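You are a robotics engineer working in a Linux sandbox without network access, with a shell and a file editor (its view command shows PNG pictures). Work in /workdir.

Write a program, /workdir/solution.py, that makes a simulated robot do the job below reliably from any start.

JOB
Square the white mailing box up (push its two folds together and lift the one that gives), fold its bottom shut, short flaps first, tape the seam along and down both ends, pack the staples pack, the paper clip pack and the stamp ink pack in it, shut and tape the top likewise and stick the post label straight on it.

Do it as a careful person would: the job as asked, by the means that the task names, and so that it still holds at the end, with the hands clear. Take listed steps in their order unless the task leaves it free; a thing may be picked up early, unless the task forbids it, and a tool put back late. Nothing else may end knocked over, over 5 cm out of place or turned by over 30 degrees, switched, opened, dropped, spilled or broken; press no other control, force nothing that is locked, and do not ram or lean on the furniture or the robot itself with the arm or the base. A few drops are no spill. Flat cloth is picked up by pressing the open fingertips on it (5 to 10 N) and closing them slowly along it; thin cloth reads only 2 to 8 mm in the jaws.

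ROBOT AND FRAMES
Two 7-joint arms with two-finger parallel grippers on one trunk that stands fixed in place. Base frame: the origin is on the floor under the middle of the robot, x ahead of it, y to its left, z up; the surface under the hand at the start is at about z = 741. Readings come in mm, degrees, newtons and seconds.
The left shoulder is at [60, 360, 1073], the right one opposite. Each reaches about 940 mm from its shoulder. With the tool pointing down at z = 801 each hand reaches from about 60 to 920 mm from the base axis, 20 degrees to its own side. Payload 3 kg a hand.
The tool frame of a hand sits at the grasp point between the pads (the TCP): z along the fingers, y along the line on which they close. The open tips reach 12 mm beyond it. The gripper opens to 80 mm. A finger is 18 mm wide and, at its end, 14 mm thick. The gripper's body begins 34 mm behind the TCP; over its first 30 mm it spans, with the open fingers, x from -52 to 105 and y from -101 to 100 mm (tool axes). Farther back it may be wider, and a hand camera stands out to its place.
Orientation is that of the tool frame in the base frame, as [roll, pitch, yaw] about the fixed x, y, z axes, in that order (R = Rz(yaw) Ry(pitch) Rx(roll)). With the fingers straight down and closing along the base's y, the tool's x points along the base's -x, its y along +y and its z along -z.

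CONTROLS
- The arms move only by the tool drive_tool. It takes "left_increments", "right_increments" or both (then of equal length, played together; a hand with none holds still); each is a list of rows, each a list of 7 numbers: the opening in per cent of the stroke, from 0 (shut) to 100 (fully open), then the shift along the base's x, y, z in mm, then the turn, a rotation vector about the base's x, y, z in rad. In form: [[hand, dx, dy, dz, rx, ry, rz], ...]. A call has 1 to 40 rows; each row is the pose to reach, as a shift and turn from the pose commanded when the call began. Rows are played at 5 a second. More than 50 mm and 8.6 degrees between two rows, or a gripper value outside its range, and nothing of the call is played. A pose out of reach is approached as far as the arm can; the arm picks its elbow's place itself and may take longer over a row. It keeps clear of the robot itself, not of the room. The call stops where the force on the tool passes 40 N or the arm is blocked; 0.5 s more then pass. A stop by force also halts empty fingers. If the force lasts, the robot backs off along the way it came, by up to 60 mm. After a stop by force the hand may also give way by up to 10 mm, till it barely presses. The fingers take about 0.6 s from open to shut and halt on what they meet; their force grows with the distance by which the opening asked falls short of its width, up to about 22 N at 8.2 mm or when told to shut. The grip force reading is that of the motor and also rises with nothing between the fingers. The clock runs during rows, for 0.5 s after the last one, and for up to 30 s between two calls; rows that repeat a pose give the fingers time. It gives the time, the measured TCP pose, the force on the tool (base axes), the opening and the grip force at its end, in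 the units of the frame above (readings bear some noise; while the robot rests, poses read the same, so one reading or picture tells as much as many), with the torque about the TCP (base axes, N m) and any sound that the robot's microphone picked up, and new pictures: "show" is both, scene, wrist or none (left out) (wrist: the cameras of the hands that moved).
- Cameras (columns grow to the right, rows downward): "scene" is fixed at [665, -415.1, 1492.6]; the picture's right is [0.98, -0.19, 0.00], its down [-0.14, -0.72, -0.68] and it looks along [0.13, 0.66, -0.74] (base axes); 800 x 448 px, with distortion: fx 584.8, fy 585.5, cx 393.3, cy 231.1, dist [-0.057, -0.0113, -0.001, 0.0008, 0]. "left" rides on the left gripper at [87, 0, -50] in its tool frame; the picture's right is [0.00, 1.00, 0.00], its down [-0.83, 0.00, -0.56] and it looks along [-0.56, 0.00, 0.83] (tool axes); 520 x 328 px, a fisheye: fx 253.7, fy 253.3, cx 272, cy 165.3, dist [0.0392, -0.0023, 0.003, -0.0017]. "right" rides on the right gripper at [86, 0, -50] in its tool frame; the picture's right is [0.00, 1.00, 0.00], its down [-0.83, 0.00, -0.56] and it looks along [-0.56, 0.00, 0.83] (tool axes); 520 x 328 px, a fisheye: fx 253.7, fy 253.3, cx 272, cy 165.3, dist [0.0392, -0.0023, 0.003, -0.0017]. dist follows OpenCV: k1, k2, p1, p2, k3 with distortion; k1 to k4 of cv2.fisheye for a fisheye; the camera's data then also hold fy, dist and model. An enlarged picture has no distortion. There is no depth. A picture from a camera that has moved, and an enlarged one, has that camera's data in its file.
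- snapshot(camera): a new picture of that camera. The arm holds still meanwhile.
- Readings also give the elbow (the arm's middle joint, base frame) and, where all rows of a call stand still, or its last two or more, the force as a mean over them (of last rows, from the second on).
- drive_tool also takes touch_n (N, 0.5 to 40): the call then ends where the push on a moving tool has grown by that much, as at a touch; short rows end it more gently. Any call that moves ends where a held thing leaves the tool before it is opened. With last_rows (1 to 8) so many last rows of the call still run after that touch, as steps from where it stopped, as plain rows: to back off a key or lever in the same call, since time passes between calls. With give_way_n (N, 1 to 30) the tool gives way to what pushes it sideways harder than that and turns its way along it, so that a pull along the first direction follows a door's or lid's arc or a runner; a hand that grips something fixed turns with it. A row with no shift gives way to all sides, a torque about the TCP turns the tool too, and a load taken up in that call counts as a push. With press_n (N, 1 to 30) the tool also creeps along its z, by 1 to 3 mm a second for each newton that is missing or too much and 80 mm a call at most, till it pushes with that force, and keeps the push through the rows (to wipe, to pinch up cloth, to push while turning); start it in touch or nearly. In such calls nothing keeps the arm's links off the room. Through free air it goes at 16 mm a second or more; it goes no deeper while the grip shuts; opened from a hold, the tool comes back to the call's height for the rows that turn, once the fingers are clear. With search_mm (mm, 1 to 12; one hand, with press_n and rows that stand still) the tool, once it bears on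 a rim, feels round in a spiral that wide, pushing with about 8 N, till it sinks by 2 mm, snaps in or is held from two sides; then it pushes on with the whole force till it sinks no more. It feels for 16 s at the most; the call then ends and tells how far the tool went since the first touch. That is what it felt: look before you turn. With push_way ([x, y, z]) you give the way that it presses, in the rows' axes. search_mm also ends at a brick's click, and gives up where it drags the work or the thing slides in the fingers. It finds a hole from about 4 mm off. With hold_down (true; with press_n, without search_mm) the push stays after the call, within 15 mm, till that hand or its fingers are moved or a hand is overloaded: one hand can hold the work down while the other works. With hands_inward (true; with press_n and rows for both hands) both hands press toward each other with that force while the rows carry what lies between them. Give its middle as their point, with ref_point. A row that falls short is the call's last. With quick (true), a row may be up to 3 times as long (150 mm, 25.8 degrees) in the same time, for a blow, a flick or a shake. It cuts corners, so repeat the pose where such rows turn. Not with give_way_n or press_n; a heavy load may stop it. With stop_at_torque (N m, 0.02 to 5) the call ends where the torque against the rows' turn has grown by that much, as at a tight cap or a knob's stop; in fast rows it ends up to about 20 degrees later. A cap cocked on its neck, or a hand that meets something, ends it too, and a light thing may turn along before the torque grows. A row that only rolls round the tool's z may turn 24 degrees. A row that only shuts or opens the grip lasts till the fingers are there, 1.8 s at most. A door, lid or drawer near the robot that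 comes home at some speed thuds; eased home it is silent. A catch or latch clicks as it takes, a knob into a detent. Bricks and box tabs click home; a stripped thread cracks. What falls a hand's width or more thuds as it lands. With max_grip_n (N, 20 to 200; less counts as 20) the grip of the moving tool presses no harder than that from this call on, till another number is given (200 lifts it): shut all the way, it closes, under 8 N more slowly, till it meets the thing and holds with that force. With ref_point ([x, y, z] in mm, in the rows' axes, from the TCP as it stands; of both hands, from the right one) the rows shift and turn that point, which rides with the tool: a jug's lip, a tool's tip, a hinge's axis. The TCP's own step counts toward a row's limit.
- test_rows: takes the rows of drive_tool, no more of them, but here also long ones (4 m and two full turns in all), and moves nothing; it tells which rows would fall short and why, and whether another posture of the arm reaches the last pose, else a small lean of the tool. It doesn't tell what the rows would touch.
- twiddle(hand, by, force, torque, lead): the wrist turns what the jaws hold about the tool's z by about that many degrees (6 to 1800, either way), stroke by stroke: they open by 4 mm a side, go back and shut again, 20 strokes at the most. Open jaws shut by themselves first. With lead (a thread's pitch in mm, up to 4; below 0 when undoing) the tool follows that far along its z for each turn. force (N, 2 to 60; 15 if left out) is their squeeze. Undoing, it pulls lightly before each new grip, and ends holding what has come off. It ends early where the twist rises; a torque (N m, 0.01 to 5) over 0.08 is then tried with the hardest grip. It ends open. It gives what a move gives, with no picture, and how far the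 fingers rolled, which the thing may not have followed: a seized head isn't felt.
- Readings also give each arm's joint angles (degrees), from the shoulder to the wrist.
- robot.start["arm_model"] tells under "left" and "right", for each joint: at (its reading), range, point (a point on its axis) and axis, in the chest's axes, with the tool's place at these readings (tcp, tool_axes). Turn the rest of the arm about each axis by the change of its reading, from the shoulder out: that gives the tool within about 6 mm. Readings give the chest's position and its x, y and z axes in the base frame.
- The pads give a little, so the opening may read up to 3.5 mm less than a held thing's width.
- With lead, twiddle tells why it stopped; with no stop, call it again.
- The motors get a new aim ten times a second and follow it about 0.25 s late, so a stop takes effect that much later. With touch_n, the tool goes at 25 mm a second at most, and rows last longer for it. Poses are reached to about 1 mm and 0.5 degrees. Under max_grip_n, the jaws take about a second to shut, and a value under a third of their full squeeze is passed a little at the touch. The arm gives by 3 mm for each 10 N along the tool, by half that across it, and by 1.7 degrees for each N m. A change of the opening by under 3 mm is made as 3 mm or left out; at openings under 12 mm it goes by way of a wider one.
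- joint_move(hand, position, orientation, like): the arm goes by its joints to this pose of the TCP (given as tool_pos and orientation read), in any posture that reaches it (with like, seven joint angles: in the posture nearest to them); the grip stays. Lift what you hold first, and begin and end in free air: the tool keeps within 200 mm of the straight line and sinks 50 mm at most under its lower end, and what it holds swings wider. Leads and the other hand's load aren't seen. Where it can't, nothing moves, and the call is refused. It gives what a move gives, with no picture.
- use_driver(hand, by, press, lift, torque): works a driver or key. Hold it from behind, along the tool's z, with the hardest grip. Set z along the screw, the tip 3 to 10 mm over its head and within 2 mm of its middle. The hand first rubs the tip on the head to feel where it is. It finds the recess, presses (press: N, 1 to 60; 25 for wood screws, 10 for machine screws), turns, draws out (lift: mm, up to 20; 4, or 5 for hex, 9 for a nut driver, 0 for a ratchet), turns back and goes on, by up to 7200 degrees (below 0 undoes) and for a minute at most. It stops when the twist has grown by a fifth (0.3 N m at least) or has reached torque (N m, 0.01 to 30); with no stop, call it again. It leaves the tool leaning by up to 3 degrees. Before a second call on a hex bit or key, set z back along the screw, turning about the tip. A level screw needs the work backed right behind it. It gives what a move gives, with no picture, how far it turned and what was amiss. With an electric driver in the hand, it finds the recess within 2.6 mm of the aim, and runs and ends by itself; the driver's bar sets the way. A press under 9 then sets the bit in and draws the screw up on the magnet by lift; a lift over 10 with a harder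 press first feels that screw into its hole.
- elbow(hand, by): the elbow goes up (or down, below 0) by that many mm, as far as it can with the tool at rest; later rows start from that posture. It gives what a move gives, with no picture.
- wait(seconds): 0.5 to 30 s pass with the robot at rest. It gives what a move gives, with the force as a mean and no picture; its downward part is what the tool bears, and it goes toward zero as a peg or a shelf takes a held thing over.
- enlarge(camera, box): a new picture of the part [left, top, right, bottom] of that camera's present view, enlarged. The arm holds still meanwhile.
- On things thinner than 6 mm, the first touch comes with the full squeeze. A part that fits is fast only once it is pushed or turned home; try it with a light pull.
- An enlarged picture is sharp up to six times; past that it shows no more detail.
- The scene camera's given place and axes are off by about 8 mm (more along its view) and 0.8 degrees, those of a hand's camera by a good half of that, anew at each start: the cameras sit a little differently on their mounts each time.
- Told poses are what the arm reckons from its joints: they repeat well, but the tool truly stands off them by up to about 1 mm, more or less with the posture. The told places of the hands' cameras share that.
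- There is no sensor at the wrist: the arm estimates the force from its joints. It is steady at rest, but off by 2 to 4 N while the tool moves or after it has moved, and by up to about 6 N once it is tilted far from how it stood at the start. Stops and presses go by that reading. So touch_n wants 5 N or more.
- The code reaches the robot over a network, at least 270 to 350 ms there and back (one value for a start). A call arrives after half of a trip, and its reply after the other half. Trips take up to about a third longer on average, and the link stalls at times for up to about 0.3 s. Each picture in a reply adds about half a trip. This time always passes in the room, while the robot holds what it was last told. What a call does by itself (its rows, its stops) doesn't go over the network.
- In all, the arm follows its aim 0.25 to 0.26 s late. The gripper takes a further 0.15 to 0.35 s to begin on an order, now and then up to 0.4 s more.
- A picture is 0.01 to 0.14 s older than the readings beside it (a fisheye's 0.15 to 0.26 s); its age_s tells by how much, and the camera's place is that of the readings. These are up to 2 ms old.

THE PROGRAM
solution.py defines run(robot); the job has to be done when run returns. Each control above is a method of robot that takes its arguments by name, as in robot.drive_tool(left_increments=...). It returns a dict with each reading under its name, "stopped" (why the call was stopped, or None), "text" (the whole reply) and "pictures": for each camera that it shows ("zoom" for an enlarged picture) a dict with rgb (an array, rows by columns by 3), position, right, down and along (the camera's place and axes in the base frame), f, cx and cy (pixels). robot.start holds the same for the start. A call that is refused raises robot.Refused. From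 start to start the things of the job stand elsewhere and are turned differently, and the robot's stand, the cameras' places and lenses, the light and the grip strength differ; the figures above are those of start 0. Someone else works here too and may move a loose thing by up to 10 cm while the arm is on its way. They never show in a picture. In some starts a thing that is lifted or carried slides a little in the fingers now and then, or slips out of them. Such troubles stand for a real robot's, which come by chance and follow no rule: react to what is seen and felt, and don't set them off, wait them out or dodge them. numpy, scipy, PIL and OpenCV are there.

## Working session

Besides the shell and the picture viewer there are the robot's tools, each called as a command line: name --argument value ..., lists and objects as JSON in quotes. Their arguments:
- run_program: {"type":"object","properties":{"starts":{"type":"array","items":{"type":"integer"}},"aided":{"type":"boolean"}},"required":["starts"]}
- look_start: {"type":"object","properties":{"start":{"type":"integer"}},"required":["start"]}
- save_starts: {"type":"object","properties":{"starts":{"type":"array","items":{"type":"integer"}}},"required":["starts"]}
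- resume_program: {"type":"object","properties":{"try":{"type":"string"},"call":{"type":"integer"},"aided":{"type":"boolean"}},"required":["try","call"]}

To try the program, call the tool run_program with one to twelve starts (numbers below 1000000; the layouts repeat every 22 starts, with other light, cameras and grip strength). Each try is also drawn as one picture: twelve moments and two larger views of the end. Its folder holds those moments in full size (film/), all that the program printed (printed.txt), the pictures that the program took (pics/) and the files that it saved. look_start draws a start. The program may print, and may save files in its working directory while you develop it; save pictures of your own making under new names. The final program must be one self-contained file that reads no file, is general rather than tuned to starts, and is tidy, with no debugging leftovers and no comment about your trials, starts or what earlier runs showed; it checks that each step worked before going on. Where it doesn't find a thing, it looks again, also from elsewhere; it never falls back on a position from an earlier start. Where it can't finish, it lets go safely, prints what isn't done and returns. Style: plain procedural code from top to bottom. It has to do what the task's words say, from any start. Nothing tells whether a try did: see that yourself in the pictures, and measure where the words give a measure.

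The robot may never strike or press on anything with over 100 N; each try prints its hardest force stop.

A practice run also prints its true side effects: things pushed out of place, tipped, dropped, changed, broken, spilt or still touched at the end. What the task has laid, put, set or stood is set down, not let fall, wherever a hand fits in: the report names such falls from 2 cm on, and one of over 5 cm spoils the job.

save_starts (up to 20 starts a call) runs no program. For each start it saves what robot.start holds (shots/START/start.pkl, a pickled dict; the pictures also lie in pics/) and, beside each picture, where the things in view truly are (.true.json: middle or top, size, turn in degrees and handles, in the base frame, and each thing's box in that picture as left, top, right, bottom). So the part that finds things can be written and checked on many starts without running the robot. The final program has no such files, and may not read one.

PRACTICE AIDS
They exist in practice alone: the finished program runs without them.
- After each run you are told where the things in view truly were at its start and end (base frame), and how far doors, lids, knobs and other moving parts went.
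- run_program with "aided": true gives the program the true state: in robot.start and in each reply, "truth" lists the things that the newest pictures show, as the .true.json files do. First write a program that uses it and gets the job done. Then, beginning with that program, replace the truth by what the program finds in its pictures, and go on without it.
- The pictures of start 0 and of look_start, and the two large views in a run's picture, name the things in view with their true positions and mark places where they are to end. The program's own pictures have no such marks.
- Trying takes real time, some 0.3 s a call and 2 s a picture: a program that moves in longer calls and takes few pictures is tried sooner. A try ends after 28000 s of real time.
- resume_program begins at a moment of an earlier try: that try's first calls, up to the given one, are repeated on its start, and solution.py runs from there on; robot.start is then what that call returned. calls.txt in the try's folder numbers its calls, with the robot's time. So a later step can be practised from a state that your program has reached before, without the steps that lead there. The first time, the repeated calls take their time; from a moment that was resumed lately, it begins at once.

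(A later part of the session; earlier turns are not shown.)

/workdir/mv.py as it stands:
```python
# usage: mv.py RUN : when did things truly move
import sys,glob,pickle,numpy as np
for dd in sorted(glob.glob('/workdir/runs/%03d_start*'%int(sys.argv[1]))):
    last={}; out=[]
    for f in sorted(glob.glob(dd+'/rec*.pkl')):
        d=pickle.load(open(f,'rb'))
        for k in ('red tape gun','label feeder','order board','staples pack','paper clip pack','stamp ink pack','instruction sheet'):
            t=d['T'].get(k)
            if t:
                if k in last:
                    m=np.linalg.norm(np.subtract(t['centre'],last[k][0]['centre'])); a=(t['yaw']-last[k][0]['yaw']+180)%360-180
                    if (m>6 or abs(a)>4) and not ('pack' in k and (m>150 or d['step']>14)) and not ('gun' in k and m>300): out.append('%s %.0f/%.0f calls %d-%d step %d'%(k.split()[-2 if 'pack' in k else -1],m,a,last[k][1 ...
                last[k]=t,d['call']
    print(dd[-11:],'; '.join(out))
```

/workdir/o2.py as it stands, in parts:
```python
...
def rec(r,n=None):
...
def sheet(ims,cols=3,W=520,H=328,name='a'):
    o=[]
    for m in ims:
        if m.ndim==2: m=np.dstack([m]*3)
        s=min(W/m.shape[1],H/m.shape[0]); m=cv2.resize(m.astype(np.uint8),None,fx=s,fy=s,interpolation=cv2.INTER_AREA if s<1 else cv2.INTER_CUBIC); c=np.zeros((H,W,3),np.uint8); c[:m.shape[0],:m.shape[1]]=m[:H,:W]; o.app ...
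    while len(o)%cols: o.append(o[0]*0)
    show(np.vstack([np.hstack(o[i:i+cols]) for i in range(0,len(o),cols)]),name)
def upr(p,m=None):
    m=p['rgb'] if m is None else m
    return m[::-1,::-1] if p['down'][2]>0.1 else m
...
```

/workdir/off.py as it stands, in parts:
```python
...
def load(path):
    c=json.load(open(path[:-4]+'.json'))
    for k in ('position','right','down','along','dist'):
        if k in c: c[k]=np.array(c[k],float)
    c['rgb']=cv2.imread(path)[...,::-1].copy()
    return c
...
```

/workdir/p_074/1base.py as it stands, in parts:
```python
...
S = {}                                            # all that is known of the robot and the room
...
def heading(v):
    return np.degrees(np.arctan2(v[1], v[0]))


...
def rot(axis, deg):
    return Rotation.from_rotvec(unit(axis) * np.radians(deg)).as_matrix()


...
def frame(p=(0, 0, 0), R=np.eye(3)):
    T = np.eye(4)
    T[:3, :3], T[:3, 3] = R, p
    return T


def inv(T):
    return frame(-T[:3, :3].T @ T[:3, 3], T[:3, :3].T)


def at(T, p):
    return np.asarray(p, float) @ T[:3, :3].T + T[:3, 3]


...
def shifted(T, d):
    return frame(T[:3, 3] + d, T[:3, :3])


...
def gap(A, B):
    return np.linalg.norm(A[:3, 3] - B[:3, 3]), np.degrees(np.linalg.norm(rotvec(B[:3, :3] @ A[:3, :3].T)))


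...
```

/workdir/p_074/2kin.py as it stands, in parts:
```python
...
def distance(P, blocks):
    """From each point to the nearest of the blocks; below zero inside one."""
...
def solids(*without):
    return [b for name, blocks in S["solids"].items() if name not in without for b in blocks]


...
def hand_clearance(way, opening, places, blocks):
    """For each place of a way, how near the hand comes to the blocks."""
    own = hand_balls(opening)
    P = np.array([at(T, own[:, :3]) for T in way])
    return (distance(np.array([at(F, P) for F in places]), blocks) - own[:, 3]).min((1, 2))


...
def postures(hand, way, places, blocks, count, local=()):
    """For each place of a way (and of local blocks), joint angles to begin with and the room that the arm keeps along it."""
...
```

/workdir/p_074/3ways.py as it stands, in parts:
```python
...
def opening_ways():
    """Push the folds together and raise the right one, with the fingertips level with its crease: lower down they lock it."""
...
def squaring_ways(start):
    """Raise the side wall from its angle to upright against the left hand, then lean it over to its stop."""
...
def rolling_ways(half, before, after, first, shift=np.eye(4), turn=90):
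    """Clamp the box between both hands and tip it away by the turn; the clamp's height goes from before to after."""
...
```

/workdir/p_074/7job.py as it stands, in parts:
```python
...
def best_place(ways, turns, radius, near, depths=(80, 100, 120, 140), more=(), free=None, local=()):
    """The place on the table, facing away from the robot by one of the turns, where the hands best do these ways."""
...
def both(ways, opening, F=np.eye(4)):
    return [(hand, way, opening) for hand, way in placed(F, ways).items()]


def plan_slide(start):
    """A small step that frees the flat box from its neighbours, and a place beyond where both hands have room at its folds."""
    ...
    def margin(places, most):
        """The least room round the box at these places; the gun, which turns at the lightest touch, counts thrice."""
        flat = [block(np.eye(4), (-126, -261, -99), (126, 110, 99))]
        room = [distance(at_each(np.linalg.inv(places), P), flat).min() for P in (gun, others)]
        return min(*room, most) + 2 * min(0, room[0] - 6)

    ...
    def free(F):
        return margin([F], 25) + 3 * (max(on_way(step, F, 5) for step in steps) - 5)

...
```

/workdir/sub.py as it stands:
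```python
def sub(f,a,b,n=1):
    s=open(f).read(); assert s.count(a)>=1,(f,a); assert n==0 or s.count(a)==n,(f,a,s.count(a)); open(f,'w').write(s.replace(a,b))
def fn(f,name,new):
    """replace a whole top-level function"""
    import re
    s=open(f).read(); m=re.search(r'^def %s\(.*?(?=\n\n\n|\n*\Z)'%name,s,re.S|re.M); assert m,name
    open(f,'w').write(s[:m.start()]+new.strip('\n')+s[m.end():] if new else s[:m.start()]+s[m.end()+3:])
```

```bash
cd /workdir && sed -n 1,58p p/2kin.py; sed -n 78,168p p/2kin.py; grep -n "def squaring_ways" -A22 p/3ways.py; cat o2.py | head -40; grep -n "def dev_skip" -A22 p/dev.py
```

```text
def chain(hand, Q):
    """Tool poses, joint points and joint axes for rows of joint angles (degrees)."""
    m = S["model"][hand]
    Q = np.radians(np.atleast_2d(Q) - m["at"])
    R, t = np.tile(np.eye(3), (len(Q), 1, 1)), np.tile(np.array(S["chest"], float), (len(Q), 1))
    points, axes = [], []
    for p, a, angle in zip(np.array(m["point"], float), map(unit, m["axis"]), Q.T[:, :, None, None]):
        points.append(R @ p + t)
        axes.append(R @ a)
        K = np.cross(np.eye(3), a)
        R = R @ (np.eye(3) + np.sin(angle) * K + (1 - np.cos(angle)) * (K @ K))
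        t = points[-1] - R @ p
    T = np.tile(np.eye(4), (len(Q), 1, 1))
    T[:, :3, :3], T[:, :3, 3] = R, t
    return T @ tool(m["tcp"], m["tool_axes"][2], m["tool_axes"][0]), np.stack(points, 1), np.stack(axes, 1)


def solve(hand, goal, Q, rounds=4):
    """Joint angles for a tool pose, by least steps from each row of Q, and by how much they miss it."""
    low, high = np.array(S["model"][hand]["range"]).T
    Q = np.atleast_2d(Q).astype(float)
    for i in range(rounds + 1):
        T, points, axes = chain(hand, Q)
        miss = np.hstack([(goal[..., :3, 3] - T[:, :3, 3]) / 300, rotvec(goal[..., :3, :3] @ T[:, :3, :3].transpose(0, 2, 1))])
        size = np.linalg.norm(miss, axis=1)
        if i == rounds:
            return Q, size * 300
        Jt = np.concatenate([np.cross(axes, T[:, None, :3, 3] - points) / 300, axes], 2)
        step = Jt @ np.linalg.solve(Jt.transpose(0, 2, 1) @ Jt + 0.003 * np.eye(6), miss[..., None])
        Q = np.clip(Q + np.degrees(step[..., 0]) * np.minimum(1, 0.4 / (size + 1e-9))[:, None], low, high)


HAND_BALLS = np.array([(0, y, z, r) for y in (-80, -40, 0, 40, 80) for z, r in ((-56, 22), (-88, 27))]
                      + [(-38, 0, -62, 19), (93, 0, -65, 22), (55, 0, -85, 15), (0, 0, -135, 48), (0, 0, -195, 50),
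                         (0, 0, -250, 50)], float)
LOAD_BALLS = {"tape gun": [(0, 0, 0, 32), (-40, 15, 0, 38), (-106, 60, 0, 60), (-230, 33, 0, 20), (-280, 33, 0, 20)],
              "label": [(0, 0, 55, 45)], **{name: [(0, 0, 17, 42)] for name in PACKS}}


def hand_balls(opening):
    return np.vstack([HAND_BALLS, [(0, s * (opening / 2 + y), z, r) for s in (-1, 1) for y, z, r in ((7, 2, 10), (12, -22, 14))]])


def balls(hand, Q):
    """The arm, its hand and the hand's load as balls: their middles for each row of Q, and their radii."""
    T, points, axes = chain(hand, Q)
    name, hold = S["held"].get(hand, (None, None))
    own = np.vstack([hand_balls(S["grip"][hand])] + [(*at(inv(hold), middle), r) for *middle, r in LOAD_BALLS.get(name, [])])
    elbow, wrist, along = points[:, 3], points[:, 5], axes[:, 4]
    along = along * np.sign(np.sum(along * (wrist - elbow), 1, keepdims=True))
    lobe = -SIDE[hand] * axes[:, 5]
    arm = [elbow + 52 * axes[:, 3], elbow - 52 * axes[:, 3], points[:, 2], (points[:, 1] + points[:, 2]) / 2]
    arm += [wrist - back * along + out * lobe for back, out in ((300, 0), (220, 0), (165, 55), (85, 85), (0, 80), (0, 0))]
    middles = np.concatenate([np.stack(arm, 1), own[:, :3] @ T[:, :3, :3].transpose(0, 2, 1) + T[:, None, :3, 3]], 1)
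    return middles, np.r_[60, 60, 60, 60, 60, 60, 52, 46, 58, 58, own[:, 3]]

def clearance(hand, Q, blocks):
    """For each row of Q, the least distance to the blocks and to the other arm."""
    other = HANDS[hand == "left"]
    (P, r), (P2, r2) = balls(hand, Q), balls(other, joints(other))
    apart = (cdist(P.reshape(-1, 3), P2[0]) - r2).min(1).reshape(len(P), -1) - 10
    return (np.minimum(distance(P, blocks), apart) - r).min(1)


def hand_clearance(way, opening, places, blocks):
    """For each place of a way, how near the hand comes to the blocks."""
    own = hand_balls(opening)
    P = np.array([at(T, own[:, :3]) for T in way])
    return (distance(np.array([at(F, P) for F in places]), blocks) - own[:, 3]).min((1, 2))


def joints(hand):
    return np.array(S["last"][hand + "_joint angles"], float)


def postures(hand, way, places, blocks, count, local=()):
    """For each place of a way (and of local blocks), joint angles to begin with and the room that the arm keeps along it."""
    low, high = np.array(S["model"][hand]["range"]).T
    share = np.random.default_rng(0).uniform([.3, .55, .25, .4, .15, .25, .1], [.7, .85, .75, .75, .85, .7, .9], (count - 1, 7))
    Q = np.tile(np.vstack([joints(hand), low + (high - low) * share]), (len(places), 1))
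    F = np.repeat(places, count, axis=0)
    first = Q = solve(hand, F @ way[0], Q, 30)[0]
    room = np.full(len(Q), 1e3)
    for T in pieces([way[:1] + way], 60, 12)[0]:
        Q, miss = solve(hand, F @ T, Q, 3)
        P, r = balls(hand, Q)
        P = P[:, :10]
        apart = np.minimum(distance(P, blocks), distance((P - F[:, None, :3, 3]) @ F[:, :3, :3], local)) - r[:10]
        room = np.minimum.reduce([room, np.minimum(Q - low, high - Q).min(1), Q[:, 3] - 27, np.where(miss > 1, -miss, 1e3),
                                  apart.min(1) / 2.5])
    return first.reshape(-1, count, 7), room.reshape(-1, count)


def posture(hand, way, keep_off=()):
    """The joint angles at the first pose from which the arm follows the way with most room, and that room."""
    (first,), (room,) = postures(hand, way, [np.eye(4)], [*solids("wings"), *keep_off], 80)
    worth = np.minimum(room, 15 + 0.3 * (np.minimum(room, 35) - 15)) + np.clip(clearance(hand, first, []), -10, 20) / 3
    shoulder, elbow, wrist = chain(hand, first)[1].transpose(1, 0, 2)[1:6:2]
    across = np.cross(Z, wrist - shoulder) * SIDE[hand]
    elbow_out = np.sum((elbow - shoulder) * across, 1) / np.linalg.norm(across, axis=1)
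    best = np.argmax(worth + np.minimum(elbow_out, 0) / 20 - 0.02 * np.linalg.norm(first - joints(hand), axis=1))
    return first[best], room[best]


def route(hand, goal, seed=0):
    """Joint angles to pass on a clear way to the goal."""
    low, high = np.array(S["model"][hand]["range"]).T
    here = joints(hand)
    rng = np.random.default_rng(seed)
    t = np.linspace(0, 1, 14)[:, None]
    ends = clearance(hand, [here, goal], solids()).min()

    def worth(vias):
        stops = np.concatenate([np.tile(here, (len(vias), 1, 1)), vias, np.tile(goal, (len(vias), 1, 1))], 1)
        Q = (stops[:, :-1, None] + t * np.diff(stops, axis=1)[:, :, None]).reshape(-1, 7)
        free = clearance(hand, Q, solids()).reshape(len(vias), -1)
        path = chain(hand, Q)[0][:, :3, 3].reshape(len(vias), -1, 3)
        length = np.linalg.norm(np.diff(stops, axis=1), axis=2).sum(1) + np.linalg.norm(np.diff(path, axis=1), axis=2).sum(1) / 2
        return -np.mean(np.maximum(50 - free, 0)**2, 1) - 30 * np.maximum(25 - free.min(1), 0) - 0.3 * length, free.min(1)

    def raised(q):
        T, out = chain(hand, q)[0][0], Y if hand == "left" else -Y
        steps = (0 * Z, 80 * Z, 180 * Z, 280 * Z, 150 * (Z - X), 100 * Z + 150 * out)
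        return [solve(hand, shifted(T, d), q, 10)[0][0] for d in steps]

    vias = here + np.array([[1 / 3], [2 / 3]]) * (goal - here)
    if not seed and worth(vias[None])[1][0] > min(35, ends - 1):
        return [goal]
    tries = np.clip([vias] + [[a, b] for b in raised(goal) for a in raised(here)], low + 5, high - 5)
    for spread in (16, 8, 0):
        score, free = worth(tries)
        best = np.argmax(score + seed * rng.normal(0, 30, len(score)))
        vias = tries[best]
        tries = np.clip(vias + rng.normal(0, spread, (40, 2, 7)) * np.linspace(0, 1, 40)[:, None, None], low + 5, high - 5)
    log("route", hand, "free %.0f ends %.0f" % (free[best], ends), loud=free[best] < 8)  # DEV
    check(free[best] >= min(10, ends - 2), "no clear way for the %s arm" % hand)
    return [*vias, goal]


def park(hand):
    """Bring a hand out of the way; the tape gun stays hanging, over its place."""
    if holds(hand, "tape gun"):
        return travel(hand, [S["at"]["tape gun"] @ raising_way()[-1] @ GUN_HOLD])
    table = S["at"]["table"]
    x, y, z = at(inv(table), rot(Z, heading(S["at"].get("box", frame(X))[:3, 3])) @ (470, 350 * SIDE[hand], 0))
    travel(hand, [tool(at(table, (x, min(y, -170), 320)), -Z, -X)])

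36:def squaring_ways(start):
37-    """Raise the side wall from its angle to upright against the left hand, then lean it over to its stop."""
38-    def near(push, lean, up=1):
39-        return finger("left", (0, HALF_L - push + 18 * cos(lean), up), lean, TIP, (0, 1))
40-
41-    lean = np.clip(0.8 * start - 34, 0, 27)
42-    stages = [(start, 15, -4, lean, -6), (start, 0, -3, lean, 1)] + [k for k in (
43-        (30, -3, 1, 0, 2), (40, -4, 2, 0, 2), (50, -4, 2, 6, 2), (60, -3, 1, 14, 2), (70, -2, -2, 22, 2), (78, -2, -5, 27, 2),
44-        (84, -1, -7, 27, -6), (90, 0, -7.5, 27, -14)) if k[0] > start + 2]
45-    over = ((100, 1, -7.5, 18), (110, 2, -6.5, 10), (120, 3, -5, 3), (130, 3, -3, 0), (138, 3, -3, 0),
46-            (130, 3, -1, 0), (120, 3, 0, 0), (110, 3, 1, 0), (100, 3, 3, 0), (95, 3, 45, 0))
47-    return {"left": [near(-6, lean, 70)] + [near(k[4], k[3]) for k in stages] + [near(-50, 27, 50), near(-190, 15, 210)],
48-            "right": [corner(start, 15, 60)] + [corner(*k[:3]) for k in stages] + [corner(*k) for k in over]}
49-
50-
51-def rolling_ways(half, before, after, first, shift=np.eye(4), turn=90):
52-    """Clamp the box between both hands and tip it away by the turn; the clamp's height goes from before to after."""
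53-    def clamp(hand, t, out, up):
54-        T = turned(finger(hand, (0, half + out, 0), 75, TIP, (0, -1)), Y, first + t * turn, 0 * Z)
55-        return between(np.eye(4), shift, t) @ shifted(T, (before * cos(t * turn) + after * sin(t * turn) + up) * Z)
56-
57-    stages = [(0, 50, 30), (0, 20, 0), (0, -5, 0)] + [(t, -5, 6) for t in np.linspace(0, 1, 16)] + [(1, -5, 0), (1, 20, 0), (1, 50, 40)]
58-    return {hand: [clamp(hand, *k) for k in stages] for hand in HANDS}
import os; os.environ['OMP_NUM_THREADS']='1'; os.environ['OPENBLAS_NUM_THREADS']='1'
import json,glob,pickle,sys,time
for f in sorted(glob.glob("/workdir/p/[0-9]*.py")): exec(compile(open(f).read().split("STEPS = [")[0],f,"exec"))
np.set_printoptions(precision=1, suppress=True, linewidth=200)
_o=open('/workdir/off.py').read(); exec(_o[_o.index('def load'):_o.index("exec(open('/workdir/src/kin")])
_dv=open('/workdir/src/dev.py').read(); exec(_dv[_dv.index('ROOMS='):_dv.index('def solid')])
_d=start(9); S.update(model=_d['arm_model'],chest=_d['chest position'],solids={},held={},grip={'left':60,'right':60},last=dict(_d))
def devroom(i):
    Rm=S["room"]=np.array(ROOMS[i])
    S["solids"]={"table":[block(Rm,[530,-640,-40],[1300,555,0])],"wall":[block(Rm,[-900,540,-800],[1500,900,1500])]}
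    return Rm
def rec(r,n=None):
    f=r if n is None else sorted(glob.glob('/workdir/runs/%03d_start%s/rec*.pkl'%tuple(map(int,r.split('_')))))[n-1 if n>0 else n]
    d=pickle.load(open(f,'rb')); S.update(d['S']); S['last']=d['last']
    if 'held' not in d['S']:
        S['held']={}
        if 'form' in S: S['form']['taped']=S['form']['upper'][0]>85
        for k in ('at','solids'):
            if 'label' in S[k]: S[k]['label feeder']=S[k].pop('label')
        if d['name']=='label': d['name']='label feeder'
    for p in d['pics']: p['rgb']=cv2.imdecode(p['rgb'],1)
    return d
def sheet(ims,cols=3,W=520,H=328,name='a'):
    o=[]
    for m in ims:
        if m.ndim==2: m=np.dstack([m]*3)
        s=min(W/m.shape[1],H/m.shape[0]); m=cv2.resize(m.astype(np.uint8),None,fx=s,fy=s,interpolation=cv2.INTER_AREA if s<1 else cv2.INTER_CUBIC); c=np.zeros((H,W,3),np.uint8); c[:m.shape[0],:m.shape[1]]=m[:H,:W]; o.append(c)
    while len(o)%cols: o.append(o[0]*0)
    show(np.vstack([np.hstack(o[i:i+cols]) for i in range(0,len(o),cols)]),name)
def upr(p,m=None):
    m=p['rgb'] if m is None else m
    return m[::-1,::-1] if p['down'][2]>0.1 else m
def dev(d):
    S.setdefault('mount',{c:np.zeros(6) for c in ('left','right','scene')}); out=[]
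    for p in d['pics']:
        for k in ('position','right','down','along'): p[k]=np.array(p[k],float)
        p.setdefault('model','plain'); q=develop(p,p['name'])
        if d['kind']=='calib' and p['name']!='scene' and 'arms' not in p:
            M=inv(frame((87,0,-50),np.column_stack([Y,(-.83,0,-.56),(-.56,0,.83)]))); b=hand_balls(80)[-4:]; q['arms']=np.c_[at(q['told']@M,b[:,:3]),b[:,3]+3]
        if 'arms' in p: q['arms']=p['arms']
46:def dev_skip(i, words):
47-    if i < D.get("step", 0) or i > LAST: return True
48-    D["step"] = i
49-    log("==", i, words, "call", D["calls"], "clock %.0f real %.0f cpu %.0f" % (S["last"]["clock"], time.time() - D["t0"], time.process_time()))
50-    pickle.dump(({k: v for k, v in S.items() if k not in ("robot", "last")}, D), open("state%d.pkl" % i, "wb"))
51-def dev_fail():
52-    log("".join(traceback.format_exc().splitlines(True)[1:])[-1200:]); st("at call %d" % D["calls"]); print("  call", D["calls"]); record("fail", None, pictures(["left", "right", "scene"])); log(angles())
53-def dev_end():
54-    print("end: step", D["step"], "calls", D["calls"], "clock %.0f real %.0f" % (S["last"]["clock"], time.time() - D["t0"]))
55-    if LAST < 99: D["step"] += 1; pickle.dump(({k: v for k, v in S.items() if k not in ("robot", "last")}, D), open("state%d.pkl" % D["step"], "wb"))
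56-    return LAST < 99
57-def off(A, B):
58-    e = inv(A) @ B; return np.r_[e[:3, 3], (heading(e[:3, 0]) + 90) % 180 - 90]
59-def seen(name, pics, match, F, form, kind):
60-    G = true_pose(name) if "zt" in D else None
61-    fl = lambda f: np.r_[f["shear"], f["upper"]]
62-    e = off(G, F) if G is not None else None
63-    log(" ", kind, name, "rec", D["n"] + 1, "%.2f" % match, "moved", off(S["at"][name], F)[[0, 1, 3]] if name in S["at"] else None, "err", e,
64-        *((fl(form).round(), (fl(form) - fl(true_form())).round() if "zt" in D else "") if name == "box" else ()),
65-        loud=D["step"] > 0 and (match < .45 or kind != "check" and e is not None and np.abs(e[[0, 1, 3]]).max() > 4))
66-    record(kind, name, pics if D["step"] else [], fit=(match, F, form))
67-def fallen(name, pics, match, F):
68-    t = fresh().get({"tape gun": "red tape gun"}.get(name, name), {})
```

```bash
cd /workdir && cat > rp.py <<'E'
# replay plan_slide from a run's state1
exec(open('/workdir/o2.py').read())
def log(*a,**k): print(*a)
def state(r,n):
    d='/workdir/runs/%03d_start%s/'%tuple(map(int,r.split('_')))
    s,Dd=pickle.load(open(d+'state%d.pkl'%n,'rb')); rec(r,Dd['n']); S.update(s); return Dd
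if __name__=="__main__":
    state(sys.argv[1],1)
    start=S["at"]["box"]; aside,goal=plan_slide(start)
    work = both(squaring_ways(27), 40) + both(opening_ways(), 50) + both(rolling_ways(113, 95, 125.5, -45), 60)
    for F in (goal, goal@frame(R=rot(Z,10)), goal@frame(-30*Y,rot(Z,10))):
      print([[round(postures(h, w[::2]+w[-1:], [F], solids("box","wings"), n)[1].max()) for n in (14,80,300)] for h,w,o in work], [round(hand_clearance(w,o,[F],solids("box","wings","table"))[0]) for h,w,o in work])
E
python3 rp.py 74_32
```

```text
place [  85.  -488.7    0. ] 1.0 room -8 clear 5
aside [0. 0.] 0.0 [[21, 21, 21, 22, 24, 27, 32, 38], [22, 22, 31, 41, 59, 77, 75, 69]]
[[43, 43, 44], [-8, -8, -8], [49, 49, 49], [22, 22, 22], [21, 21, 21], [32, 33, 33]] [39, 60, 47, 14, 5, 50]
[[41, 41, 43], [-8, -8, -8], [45, 45, 46], [25, 28, 28], [19, 19, 19], [26, 26, 26]] [33, 34, 52, 17, 4, 34]
[[44, 44, 45], [21, 21, 21], [45, 45, 46], [26, 31, 31], [30, 30, 31], [27, 28, 28]] [58, 14, 66, -10, 34, 30]
```

```bash
cd /workdir && python3 - <<'E'
exec(open('sub.py').read())
fn('p/7job.py','best_place','''def best_place(ways, turns, radius, near, depths=(80, 100, 120, 140), more=(), free=None, local=()):
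    """The place on the table, facing away from the robot by about one of the turns, where the hands best do these ways."""
    table, things = S["at"]["table"], solids("box", "wings", "table")
    ahead = at(inv(table), (640, 0, 0))[1]
    spots = [at(table, (x, ahead + y, 0)) for x in depths for y in range(-150, 301, 30)]
    places = np.array([frame(p, rot(Z, heading(p) + turn)) for p in spots for turn in turns] + list(more))
    for finer in range(3):
        clear = np.min([hand_clearance(way, opening, places, things) for hand, way, opening in ways], 0)
        clear = np.minimum(clear, [free(F) for F in places] if free else distance(places[:, :3, 3], things) - radius)
        depth = at(inv(table), places[:, :3, 3])[:, 0]
        worth = 2 * np.minimum(clear, 8) + 0.3 * np.minimum(clear, 25) + 0.1 * np.minimum(depth, 115)
        worth += [4 * (max(gap(F, near)) < 1) - gap(F, near)[0] / 100 for F in places]
        room = np.full(len(places), 25.0)
        likely = np.argsort(np.abs(places[:, 1, 3]) / 20 + places[:, 0, 3] / 20 - worth)[:90]
        for hand, way, opening in ways:
            rooms = postures(hand, way[::2] + way[-1:], places[likely], solids("box", "wings"), 14, local)[1]
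            room[likely] = np.minimum(room[likely], rooms.max(1))
            total = worth + room + 3 * np.minimum(room - 10, 0)
            likely = likely[np.argsort(-total[likely], kind="stable")[:max(25, len(likely) * 3 // 4)]]
        best = places[likely[0]]
        log("place", at(inv(table), best[:3, 3]), heading(best[:3, 0]).round(), "room %.0f clear %.0f" % (room[likely[0]], clear[likely[0]]))  # DEV
        if room[likely[0]] > 15 and clear[likely[0]] > 7:
            break
        places = np.array([shifted(F, table[:3, :3] @ (x, y, 0)) @ frame(R=rot(Z, turn)) for F in places[likely[:4]]
                           for x, y, turn in product((0, 10), (-14, -7, 0, 7, 14), (-4, 0, 4))])
    return best
''')
E
python3 rp.py 74_32; python3 rp.py 74_57; grep -n "place\|aside\|felt\|check box\|locate box" runs/074_start57/log.txt | head -24 | cut -c1-170
```

```text
place [  85.  -518.7    0. ] -1.0 room 17 clear -6
place [  85.  -525.7    0. ] 15.0 room 20 clear 8
aside [0. 0.] 0.0 [[21, 21, 17, 15, 11, 9, 9, 10], [22, 22, 25, 27, 32, 37, 42, 50]]
[[41, 41, 42], [20, 20, 20], [45, 45, 46], [25, 32, 32], [34, 34, 34], [25, 25, 25]] [61, 10, 69, 8, 41, 24]
[[28, 32, 32], [21, 21, 21], [41, 41, 42], [33, 34, 34], [34, 34, 34], [8, 8, 8]] [79, 32, 82, -11, 43, 7]
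[[28, 31, 32], [31, 31, 31], [43, 43, 44], [36, 36, 36], [34, 34, 34], [9, 9, 9]] [89, 30, 95, -15, 73, -11]
place [ 150.  -501.5    0. ] -18.0 room 18 clear -2
place [  85.  -508.5    0. ] 2.0 room 25 clear -0
place [  85.  -508.5    0. ] 2.0 room 25 clear -0
aside [ 0. 25.] -6.0 [[-24, 8, 9, 10, 13, 16, 20, 24], [12, -1, -1, -1, -1, 0, 4, 28]]
[[40, 40, 42], [51, 53, 53], [48, 50, 51], [39, 47, 48], [30, 30, 30], [45, 45, 45]] [64, 20, 74, 0, 26, 31]
[[18, 19, 37], [58, 59, 59], [48, 51, 52], [48, 52, 52], [26, 30, 30], [40, 42, 42]] [86, 26, 91, -8, 42, 25]
[[21, 21, 37], [56, 57, 57], [48, 49, 50], [51, 53, 53], [21, 29, 29], [39, 41, 41]] [91, 12, 90, -18, 71, 16]
17:37    locate box rec 3 0.40 moved [ 0.4  0.6 -0.2] err [-1.3  5.5 -1.  -0.1] [ 2. -0. -0. -0.  0.] [ 0. -0. -0. -0.  0.]
33:50    locate box rec 12 0.74 moved [-1.2  0.  -0. ] err [-1.6  0.5  0.4 -0.2] [ 2.  0. -0. -0.  0.] [ 0.  0.  0. -0.  0.]
35:50  place [ 150.  -501.5    0. ] -18.0 room 18 clear -2
36:50  aside [ 0. 25.] -6.0 [[-24, 8, 11, 14, 17, 19, 18, 16], [12, -1, 1, 4, 10, 17, 20, 23]]
39:60    check box rec 13 0.72 moved [0.5 0.1 0.4] err [-1.1  0.6  0.4  0.2] [ 2.  0. -0. -0.  0.] [ 0. -0. -0. -0.  0.]
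42:73    locate box rec 14 0.77 moved [ 3.8 -3.4  0.5] err [-1.4  0.4  0.4 -0.8] [ 2.  0. -0. -0.  0.] [ 0. -0. -0. -0.  0.]
46:82    check box rec 15 0.80 moved [1.8 1.1 0.3] err [ 0.4  1.4  0.4 -0.5] [ 2.  0.  0. -0.  0.] [ 0. -0.  0. -0.  0.]
47:85  felt [np.float64(0.4999999999998863), np.float64(34.299999999999955)]
52:    check(max(felt) < 4, "a finger came down on the box")
62:99    locate box rec 17 0.78 moved [ 0.  -0.3  0.1] err [-1.4  0.1  0.4 -0.7] [ 2.  0. -0. -0.  0.] [ 0.  0. -0. -0.  0.]
65:109    check box rec 18 0.78 moved [1.9 1.4 0.2] err [ 0.5  1.5  0.4 -0.5] [ 2.  0. -0. -0.  0.] [ 0. -0.  0. -0.  0.]
66:112  felt [np.float64(0.4999999999998863), np.float64(34.19999999999993)]
71:    check(max(felt) < 4, "a finger came down on the box")
81:126    locate box rec 20 0.77 moved [ 0.1  0.  -0. ] err [-1.3  0.2  0.4 -0.7] [ 2.  0. -0. -0.  0.] [ 0.  0. -0. -0.  0.]
84:136    check box rec 21 0.78 moved [1.8 1.3 0.2] err [ 0.6  1.4  0.4 -0.5] [ 2.  0. -0. -0.  0.] [ 0. -0.  0. -0.  0.]
85:139  felt [np.float64(0.3999999999998636), np.float64(33.999999999999886)]
90:    check(max(felt) < 4, "a finger came down on the box")
100:153    locate box rec 23 0.78 moved [ 0.1  0.  -0. ] err [-1.1  0.2  0.4 -0.7] [ 2.  0. -0. -0.  0.] [ 0.  0. -0. -0.  0.]
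103:163    check box rec 24 0.78 moved [1.5 1.2 0.2] err [ 0.4  1.3  0.4 -0.5] [ 2.  0. -0. -0.  0.] [ 0. -0.  0. -0.  0.]
104:166  felt [np.float64(0.4999999999998863), np.float64(33.299999999999955)]
109:    check(max(felt) < 4, "a finger came down on the box")
119:180    locate box rec 26 0.78 moved [ 0.1 -0.   0. ] err [-1.1  0.2  0.4 -0.7] [ 2.  0. -0. -0.  0.] [-0.  0. -0. -0.  0.]
122:190    check box rec 27 0.78 moved [1.5 1.2 0.2] err [ 0.5  1.4  0.4 -0.5] [ 2.  0. -0. -0.  0.] [ 0. -0.  0. -0.  0.]
123:193  felt [np.float64(0.3999999999998636), np.float64(0.09999999999990905)]
```

```bash
cd /workdir && python3 mv.py 74 2>&1 | cut -c1-250 | head -50; cat tile.py | head -20; ls runs/074_start57/pics | sed -n 20,40p
```

```text
074_start24 
074_start26 gun 8/0 calls 215-221 step 8
074_start27 ink 88/-8 calls 455-460 step 14
074_start30 
074_start32 
074_start40 
074_start41 staples 6/4 calls 422-426 step 12; staples 22/10 calls 456-461 step 12; ink 18/21 calls 456-461 step 12
074_start42 
074_start43 gun 46/1 calls 221-227 step 8; gun 28/-3 calls 587-593 step 18
074_start44 
074_start57 gun 5/5 calls 88-99 step 2; gun 5/5 calls 115-126 step 2; gun 5/5 calls 169-180 step 2
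074_start59 
import sys,glob,cv2,numpy as np,os
# usage: tile.py [-r run[_start]] [-c cols] [-w width] patterns...
a=sys.argv[1:]; run=sorted(glob.glob('/workdir/runs/*'),key=lambda p:int(os.path.basename(p).split('_')[0]))[-1]; cols=2; W=800; out='a'
while a and a[0] in('-r','-c','-w','-o'):
    if a[0]=='-r': k=a[1].split('_'); run=glob.glob('/workdir/runs/%03d_start%s'%(int(k[0]),k[1] if k[1:] else '*'))[0]
    if a[0]=='-c': cols=int(a[1])
    if a[0]=='-w': W=int(a[1])
    if a[0]=='-o': out=a[1]
    a=a[2:]
fs=[]
for p in a or ['*']:
    if p=='film': fs+=sorted(glob.glob(run+'/film/*.png'))
    elif p.startswith('/'): fs+=sorted(glob.glob(run+p))
    elif ':' in p:
        lo,hi=p.split(':'); fs+=[f for f in sorted(glob.glob(run+'/pics/*.png'),key=lambda f:int(os.path.basename(f).split('_')[0]))][int(lo) if lo else None:int(hi) if hi else None]
    else: fs+=[f for f in sorted(glob.glob(run+'/pics/*'+p+'*.png')) if '/000_' not in f]
m0=cv2.imread(fs[0]); H=int(W*m0.shape[0]/m0.shape[1]); ims=[]
for f in fs:
    m=cv2.imread(f); J=f[:-4]+".json"; m=m[::-1,::-1] if os.path.exists(J) and __import__("json").load(open(J))["down"][2]>0.3 else m; s=min(W/m.shape[1],H/m.shape[0]); m=cv2.resize(m,None,fx=s,fy=s,interpolation=cv2.INTER_AREA if s<1 else cv2.INTER_CUBIC)
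    c=np.zeros((H,W,3),np.uint8); c[:m.shape[0],:m.shape[1]]=m[:H,:W]; c=(255*(c/255.)**0.8).astype(np.uint8); cv2.putText(c,os.path.basename(f)[:-4],(4,16),0,0.5,(0,255,255),1); ims.append(c)
029_left.png
033_left.json
033_left.png
036_left.json
036_left.png
040_left.json
040_left.png
044_right.json
044_right.png
045_scene.json
045_scene.png
062_left.json
062_left.png
063_right.json
063_right.png
074_left.json
074_left.png
075_right.json
075_right.png
076_scene.json
076_scene.png
```

```bash
cd /workdir && python3 - <<'E'
exec(open('o2.py').read())
d=rec('74_57',16); ims=[upr(p) for p in d['pics']]
sc=d['pics'][2]['rgb']; print(sc.shape)
sheet([sc,ims[1]],2,800,448)
E
sed -n 43,60p runs/074_start57/log.txt | cut -c1-250
```

```text
(448, 800, 3)
73  == 2 lift its fold call 73 clock 145 real 213 cpu 32
74  travel left [ 33.7  50.3  -8.4  78.1   8.2  52.2 -84.5] room 37
77  travel right [ 54.9  33.7 -53.5 128.7  45.2  39.   76.2] room 26
82    check box rec 15 0.80 moved [1.8 1.1 0.3] err [ 0.4  1.4  0.4 -0.5] [ 2.  0.  0. -0.  0.] [ 0. -0.  0. -0.  0.]
85  felt [np.float64(0.4999999999998863), np.float64(34.299999999999955)]
85    File "solution.py", line 1962, in carry_out
    step(*arguments)
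    ~~~~^^^^^^^^^^^^
  File "solution.py", line 1345, in lift_fold
    check(max(felt) < 4, "a finger came down on the box")
    ~~~~~^^^^^^^^^^^^^^^^^^^^^^^^^^^^^^^^^^^^^^^^^^^^^^^^
  File "solution.py", line 35, in check
    raise Trouble(complaint)
<run_path>.Trouble: a finger came down on the box

85  at call 85 L [712.8  20.9 754.8] F[ 0.6  1.  -0.4] w49.4 R [ 592.2 -367.9  788.7] F[ 1.7 -0.6  1.4] w49.9 stopped in row 3 (right hand): the force on the tool changed by as much as was asked; the commanded pose now lies on the row's line, as far 
88  baw=178
91  travel left [ 33.3  22.9   0.7  95.6   2.9  58.6 -44.5] room 47
```

View /workdir/v/a.png

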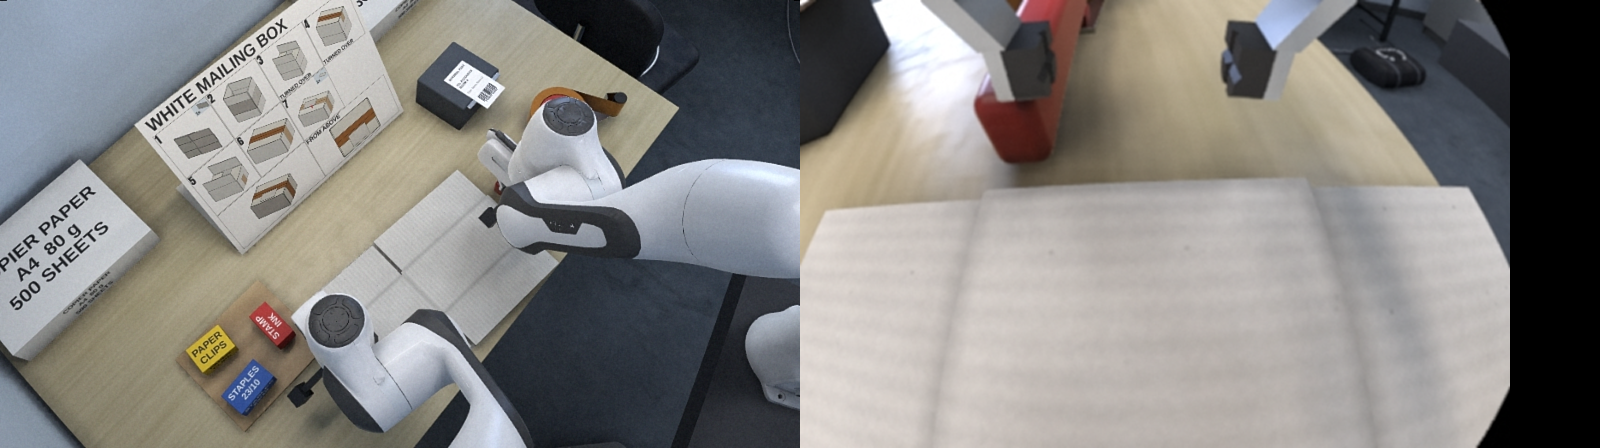

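```bash
cd /workdir && python3 - <<'E'
exec(open('sub.py').read())
sub('p/7job.py',"return min(*room, most) + 2 * min(0, room[0] - 6)","return min(room[0], room[1] + 8, most) + 2 * min(0, room[0] - 6)")
E
for r in 74_57 73_35 74_32 74_42 74_43 74_41 73_23 73_33; do echo $r; python3 rp.py $r | head -n -3 | tail -2; done; grep -n "!!\|tape \[" runs/074_start59/log.txt | cut -c1-200; grep -n "!!" runs/074_start44/log.txt runs/074_start27/log.txt | cut -c1-200
```

```text
74_57
place [ 105.  -501.5    0. ] -18.0 room 20 clear 11
aside [ 0. 25.] -6.0 [[-24, 8, 12, 15, 18, 19, 16, 11], [12, -1, 2, 5, 11, 17, 22, 28]]
73_35
place [ 105.  -508.5    0. ] -18.0 room 23 clear 11
aside [ 0. 25.] -6.0 [[-23, 9, 13, 15, 19, 19, 16, 11], [12, -1, 1, 4, 11, 17, 23, 29]]
74_32
place [  85.  -525.7    0. ] 15.0 room 20 clear 8
aside [0. 0.] 0.0 [[21, 21, 17, 15, 11, 9, 9, 10], [22, 22, 25, 27, 32, 37, 42, 50]]
74_42
place [ 115.  -508.1    0. ] -3.0 room 25 clear 7
aside [ 0. 15.] 0.0 [[-5, 10, 10, 9, 9, 9, 9, 9], [4, 3, 3, 3, 3, 3, 4, 4]]
74_43
place [ 160. -500.    0.] 10.0 room 25 clear 8
aside [ 0. 45.] -3.0 [[-35, 11, 11, 11, 11, 11, 11, 12], [18, 4, 5, 5, 6, 6, 7, 7]]
74_41
place [ 125.  -527.1    0. ] -5.0 room 25 clear 8
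aside [ 0. 15.] -3.0 [[9, 13, 12, 13, 14, 14, 12, 9], [15, 6, 10, 13, 21, 29, 37, 44]]
73_23
place [ 105.  -485.1    0. ] -28.0 room 15 clear 7
aside [ 0. 10.] 0.0 [[100, 100, 78, 53, 2, 25, 36, 34], [1, 11, 13, 15, 22, 30, 33, 40]]
73_33
place [  85.  -491.1    0. ] -25.0 room 17 clear 10
aside [ 0. 45.] 0.0 [[-27, 18, 16, 14, 12, 10, 10, 11], [46, 10, 13, 16, 19, 22, 23, 22]]
139:303  tape [1. 1. 1.]
290:639 !! tape [1. 0. 1.]
312:670 !!   check box rec 76 0.40 moved [ 1.2 -1.2 -0.3] err [ 0.7 -0.1  0.2 -0.4] [ 87.   2.  81.  80. 111.] [ -0. -88. -12. -10.  18.]
344:724 !! tape [1.  0.1 1. ]
396:807  tape [1. 1. 1.]
416:862 !! label [ -2.3  43.8 105. ] 0.3843507235934078
runs/074_start44/log.txt:288:634 !!   ! 634 drive_tool stopped in row 1 (right hand): the force on the tool passed its limit at 40 N (the readings are from after the stop); the commanded pose is now t
runs/074_start44/log.txt:332:700 !! label [ -5.3  41.6 105. ] -0.4807993487414884
runs/074_start27/log.txt:135:290 !! tape [0.8 0.9 1. ]
runs/074_start27/log.txt:310:692 !! label [ -1.7  41.6 105. ] 0.29718277016540234
```

```bash
cd /workdir && sed -n 262,300p runs/074_start59/log.txt | grep -v "travel\|route\|File\|~~\|\^\^" | cut -c1-200; python3 gl.py 74_59 | cut -c1-400; python3 gl.py 74_27 | cut -c1-400;  grep -n "def taping_way" -A32 p/3ways.py; grep -n "def gs" -A8 p/dev.py
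```

```text
592   gun cmd [120.  -0.  59.] is [125.2  -0.9  58.5] F [10.1  1.9 -2.4] FL [-6.   4.3 25.4] w 22.3 M -0.21 t 1.27 heard: rip
593   gun cmd [119.  -0.  98.] is [123.2  -1.2  97.5] F [ 5.9  2.6 -3.5] FL [-5.6  4.  24.9] w 22.3 M -0.04 t 0.94 
594   gun cmd [120.   0. 109.] is [120.5  -0.4 109.3] F [ 4.1  2.6 -2.7] FL [-6.2  4.2 25.4] w 22.3 M 0.12 t 0.15 
595   gun cmd [117.5   0.  115. ] is [117.5  -0.6 115.2] F [ 5.7  1.3 -2.2] FL [-5.7  4.1 24.9] w 22.0 M 0.39 t -0.06 
596   gun cmd [106.    0.  116.5] is [105.1  -0.7 116.7] F [ 6.4  2.3 -1.5] FL [-5.2  4.  24.6] w 22.0 M 0.37 t -0.30 
597   gun cmd [ 93.   0. 111.] is [ 90.9   0.7 116.5] F [ 7.3  3.8 11.4] FL [-4.9  3.7 24.6] w 22.0 M 0.63 t -0.39 heard: snap, rip
598   gun cmd [ 45.   0. 111.] is [ 42.6   1.7 116.1] F [ 8.9  3.3 10.7] FL [-5.1  3.6 24.8] w 22.0 M 0.65 t -0.54 heard: rip
603   gun cmd [-40.  -0. 111.] is [-39.2   1.1 116. ] F [ 7.6  0.9 15.4] FL [-5.3  2.5 20. ] w 22.0 M 0.44 t 0.15 heard: rip, rip, rip
604   gun cmd [-103.    -0.   111.5] is [-101.7    1.2  116.1] F [ 5.4  1.8 13. ] FL [-4.2  2.3 18.9] w 22.0 M 0.36 t 0.36 heard: rip, rip
605   gun cmd [-113.   -0.  112.] is [-116.5   -0.3  111.5] F [ 1.   5.  -0.2] FL [-5.1  2.4 19.6] w 22.0 M 0.78 t -0.91 
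606   gun cmd [-116.9   -0.   113.2] is [-116.7   -0.7  112.9] F [ 5.1  3.  -1.4] FL [-5.1  2.8 19.6] w 22.3 M 0.52 t -0.00 
607   gun cmd [-122.2   -0.   113.2] is [-122.7   -0.5  113. ] F [ 7.1  2.4 -1.4] FL [-4.9  2.6 19.8] w 22.3 M 0.65 t -0.20 
608   gun cmd [-126.9   -0.   109.6] is [-127.3   -0.8  108.5] F [ 4.8  3.1 -0.8] FL [-4.1  2.3 18.9] w 22.3 M 0.62 t -0.10 
609   gun cmd [-129.   -0.  104.] is [-129.6   -1.   102.6] F [ 5.1  2.8 -0.2] FL [-4.8  2.3 19.9] w 22.3 M 0.54 t -0.20 
610   gun cmd [-128.   -0.   92.] is [-128.5   -0.7   90.9] F [ 4.6  2.6 -0.6] FL [-4.6  2.5 19.5] w 22.3 M 0.73 t -0.10 
611   gun cmd [-122.   -0.   89.] is [-122.3   -0.7   88.9] F [ 2.7  3.  -0.8] FL [-5.2  2.5 20.2] w 22.3 M 0.45 t -0.10 
612   gun cmd [-121.   -0.   63.] is [-121.8   -0.3   62.2] F [ 1.9  2.7 -1.6] FL [-4.3  2.2 19.4] w 22.3 M 0.66 t -0.30 
613   gun cmd [-118.   -0.   63.] is [-121.    -0.6   60.4] F [-3.   2.1 -0.7] FL [-1.7  1.9 18.2] w 22.3 M 0.83 t -0.70 heard: rip
614   gun cmd [-120.   -0.   63.] is [-119.9   -0.5   62.6] F [ 4.4  3.9 -3.7] FL [-1.7  2.1 18. ] w 22.6 M 0.73 t -0.10 
615   gun cmd [-119.   -0.   63.] is [-118.5    0.6   63.1] F [ 1.8  3.6 -3.8] FL [-2.1  2.1 18.5] w 22.6 M 0.58 t 0.19 
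616   gun cmd [-119.   -0.   63.] is [-118.9   -0.3   62.5] F [ 0.8  4.3 -1.9] FL [-1.5  1.7 18.3] w 22.6 M 0.68 t -0.10 heard: snap
633    locate box rec 69 0.61 moved [ 2.1  0.3 -0. ] err [-0.5  1.3  0.2 -0. ] [87. 90. 90. 90. 90.] [-1. -0. -3. -0. -2.]
639 !! tape [1. 0. 1.]
    step(*arguments)
    raise Trouble("the tape does not lie all along the seam")
<run_path>.Trouble: the tape does not lie all along the seam

639  at call 639 L [ 419.9   33.5 1019. ] F[ 2.1 -0.2  1. ] w80.0 R [ 753.7 -259.3 1018.6] F[1.2 0.3 0.8] w80.0 taken
642  fbof=90 batf=90 ftf=90 ltf=93 rtf=92 baw=92 lw=88 rw=88
59 [ 3.  -0.5  0.2] | 120>124.4 z-44 F10.0 | 120>121.3 z-44 F6.5R | 119>121.7 z-6 F5.2 | -128>-127.6 z-12 F3.2 | -122>-122.3 z-15 F2.0R | -121>-122.0 z-42 F-0.3R | -119>-120.1 z-43 F0.8S [1. 1. 1.]
59 [ 2.7 -0.6  0.5] | 120>125.2 z-46 F10.1R | 119>123.2 z-6 F5.9 | -128>-128.5 z-13 F4.6 | -122>-122.3 z-15 F2.7 | -121>-121.8 z-42 F1.9 | -118>-121.0 z-44 F-3.0R | -119>-118.9 z-42 F0.8S [1. 0. 1.]
59 [ 2.9 -0.6  0.5] | 120>125.6 z-45 F8.5 | 120>121.8 z-45 F4.0R | 119>121.9 z-6 F6.2 | -128>-128.2 z-12 F3.0 | -122>-122.5 z-16 F1.5 | -121>-122.4 z-43 F3.3 | -118>-120.5 z-43 F0.6R | -120>-118.7 z-41 F3.5RS | -119>-119.7 z-41 F-0.1S [1.  0.1 1. ]
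59 [ 3.2 -0.1  0.3] | 120>126.1 z-44 F8.2R | 119>123.3 z-7 F8.3 | -128>-127.7 z-13 F3.8 | -122>-123.1 z-16 F-0.9R | -121>-122.9 z-42 F-0.3R | -120>-118.8 z-42 F4.1RS | -119>-119.1 z-42 F2.5S [1. 1. 1.]
27 [  8.2 -20.    6. ] | 120>126.1 z-45 F6.4R | 119>122.5 z-6 F3.5R | -128>-128.3 z-11 F1.3 | -122>-122.1 z-14 F0.9 | -121>-120.9 z-40 F0.7 | -120>-119.3 z-40 F-0.7R | -119>-119.7 z-41 F-1.8R | -119>-121.4 z-42 F-2.7S [0.8 0.9 1. ]
27 [0.5 2.  0.4] | 120>126.3 z-44 F4.2R | 119>125.0 z-7 F3.9R | -128>-128.3 z-13 F0.5 | -122>-126.0 z-18 F-7.0R | -121>-125.4 z-44 F-9.8R | -119>-124.6 z-43 F-8.4S [1. 1. 1.]
126:def taping_way(top):
127-    """The gun's poses: to the far end, up it and onto the seam, on and down the near end, into the cut, and away."""
128-    end = HALF_L + 3
129-    onto = [(end + 24, 90, 5), (end + 28, 15, 5), (end + 28, -45, 5), (end + 7, -45, 5)]
130-    first = [(end + 6, -6, 2), (end + 7, 5, 0), (end + 4.5, 11, 0), (end - 7, 12.5, 0), (end - 20, 7, 0), (45, 7, -4)]
131-    second = [(-40, 7, 6), (10 - end, 7.5, 8)]
132-    second += [(-end - r * cos(a), r * sin(a), t) for a, r, t in ((90, 8, 14), (67, 10, 30), (45, 13, 48), (22, 15, 64), (0, 16, 75))]
133-    second += [(-end - 15, -12, 75), (-end - 9, -15, 75), (-end - 8, -41, 75), (-end - 5, -41, 78), (-end - 7, -41, 60), (-end - 6, -41, 45)]
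134-    cut = [(-end - 6, -41, t) for t in (39, 35, 31)]
135-    away = [(-end - 35, -41, 40), (-end - 35, 40, 20)]
136-    return [[gun_at(x, top + z, tilt) for x, z, tilt in leg] for leg in (onto, first, second, cut, away)]
137-
138-
139-def pack_hold(name, more=0):
140-    """The left hand on a pack, from the middle of its foot; it may lean more than it will in the box."""
141-    (end, z, inset, lean), (length, breadth, height) = STOWAGE[name], S["size"][name]
142-    return tool((inset - np.sign(inset) * length / 2, 0, height - 4), rot(Y, -lean - more) @ -Z, X)
143-
144-
145-def stowing_way(name, more=0):
146-    """A pack's poses on its way down into the box, till its lowest edge stands."""
147-    (end, z, inset, lean), (length, breadth, height) = STOWAGE[name], S["size"][name]
148-    T = frame((end + np.sign(inset) * length / 2 - height / 2 * sin(more), 0, z + length / 2 * abs(sin(more))), rot(Y, more))
149-    return [shifted(T, up * Z) for up in (195 - z, 108 - z, 12, 0)]
150-
151-
152-def tipping_way(half, height, turn):
153-    """The shut fingers push a standing thing over its far edge, along x."""
154-    arc = [half * X + rot(Y, a) @ (-2 * half, 0, height) for a in (0, 15, 30, 42)]
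155-    points = [arc[0] + (-12, 0, 70), arc[0] - 12 * X, *arc, arc[-1] + (-30, 0, 70)]
156-    return [tool(p + (-9 - 5 * abs(sin(turn)), 0, 12), -Z, rot(Z, turn) @ X) for p in points]
157-
158-
15:def gs(B):
16-    G = inv(B) @ measured("right") @ inv(S["held"]["right"][1]); C = inv(B) @ S["aim"]["right"] @ inv(S["held"]["right"][1])
17-    log(" gun cmd", C[:3, 3], "is", G[:3, 3], "F", force("right") @ B[:3, :3], "FL", force("left") @ B[:3, :3], "w", width("right"), "M %.2f" % (np.array(S["last"]["right_ft_torque"]) @ B[:3, 1]), "t %.2f" % np.degrees(rotvec(C[:3, :3].T @ G[:3, :3])[2]), extra(S["last"])[:50])
18-def truth():
19-    return D["T"]
20-def take_truth(r):
21-    for t in r.get("truth") or []:
22-        D["T"][t["name"].replace("white mailing ", "")] = dict(t, call=D["calls"])
23-        if t["name"] == "staples pack": D.setdefault("zt", t["foot_top_z"][0] - 8)
```

```bash
cd /workdir && grep -n "snap" runs/074_start59/log.txt | cut -c1-70,130-200; grep -l "snap" runs/07[34]_*/log.txt | xargs grep "snap" | grep -v "cmd \[-1[12]" | cut -c1-100; python3 - <<'E'
exec(open('o2.py').read())
ims=[]
for r in ('74_59','74_27'):
    fs=sorted(glob.glob('/workdir/runs/%03d_start%s/rec*.pkl'%tuple(map(int,r.split('_')))))
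    ds=[d for d in (rec(f) for f in fs[28:]) if d['kind']=='tape']
    if r=='74_59': ims+=[upr(d['pics'][2]) for d in ds[1:]]
    else: ims+=[upr(p) for p in ds[0]['pics'][1:]]
sheet(ims)
E
```

```text
131:276   gun cmd [-119.   -0.  137.] is [-120.1    0.1  135.4] F [ 0.d: snap
267:597   gun cmd [ 93.   0. 111.] is [ 90.9   0.7 116.5] F [ 7.3  3.8p, rip
282:616   gun cmd [-119.   -0.   63.] is [-118.9   -0.3   62.5] F [ 0.d: snap
320:681   gun cmd [ 93.   0. 111.] is [ 93.3   0.1 116.3] F [ 8.5  3.2p, rip
333:698   gun cmd [-120.   -0.   63.] is [-118.7   -0.7   63.4] F [ 3.: snap, rip, snap, rip, snap, rip, snap, rip
336:701   gun cmd [-119.    0.   63.] is [-119.7   -0.3   62.7] F [-0.d: snap
386:782   gun cmd [-120.    0.   63.] is [-118.8   -0.6   62.3] F [ 4.d: snap, rip, snap, rip, snap, rip
388:784   gun cmd [-119.    0.   63.] is [-119.1   -0.9   62.5] F [ 2.d: snap
runs/074_start59/log.txt:597   gun cmd [ 93.   0. 111.] is [ 90.9   0.7 116.5] F [ 7.3  3.8 11.4] FL
runs/074_start59/log.txt:681   gun cmd [ 93.   0. 111.] is [ 93.3   0.1 116.3] F [ 8.5  3.2 11.9] FL
```

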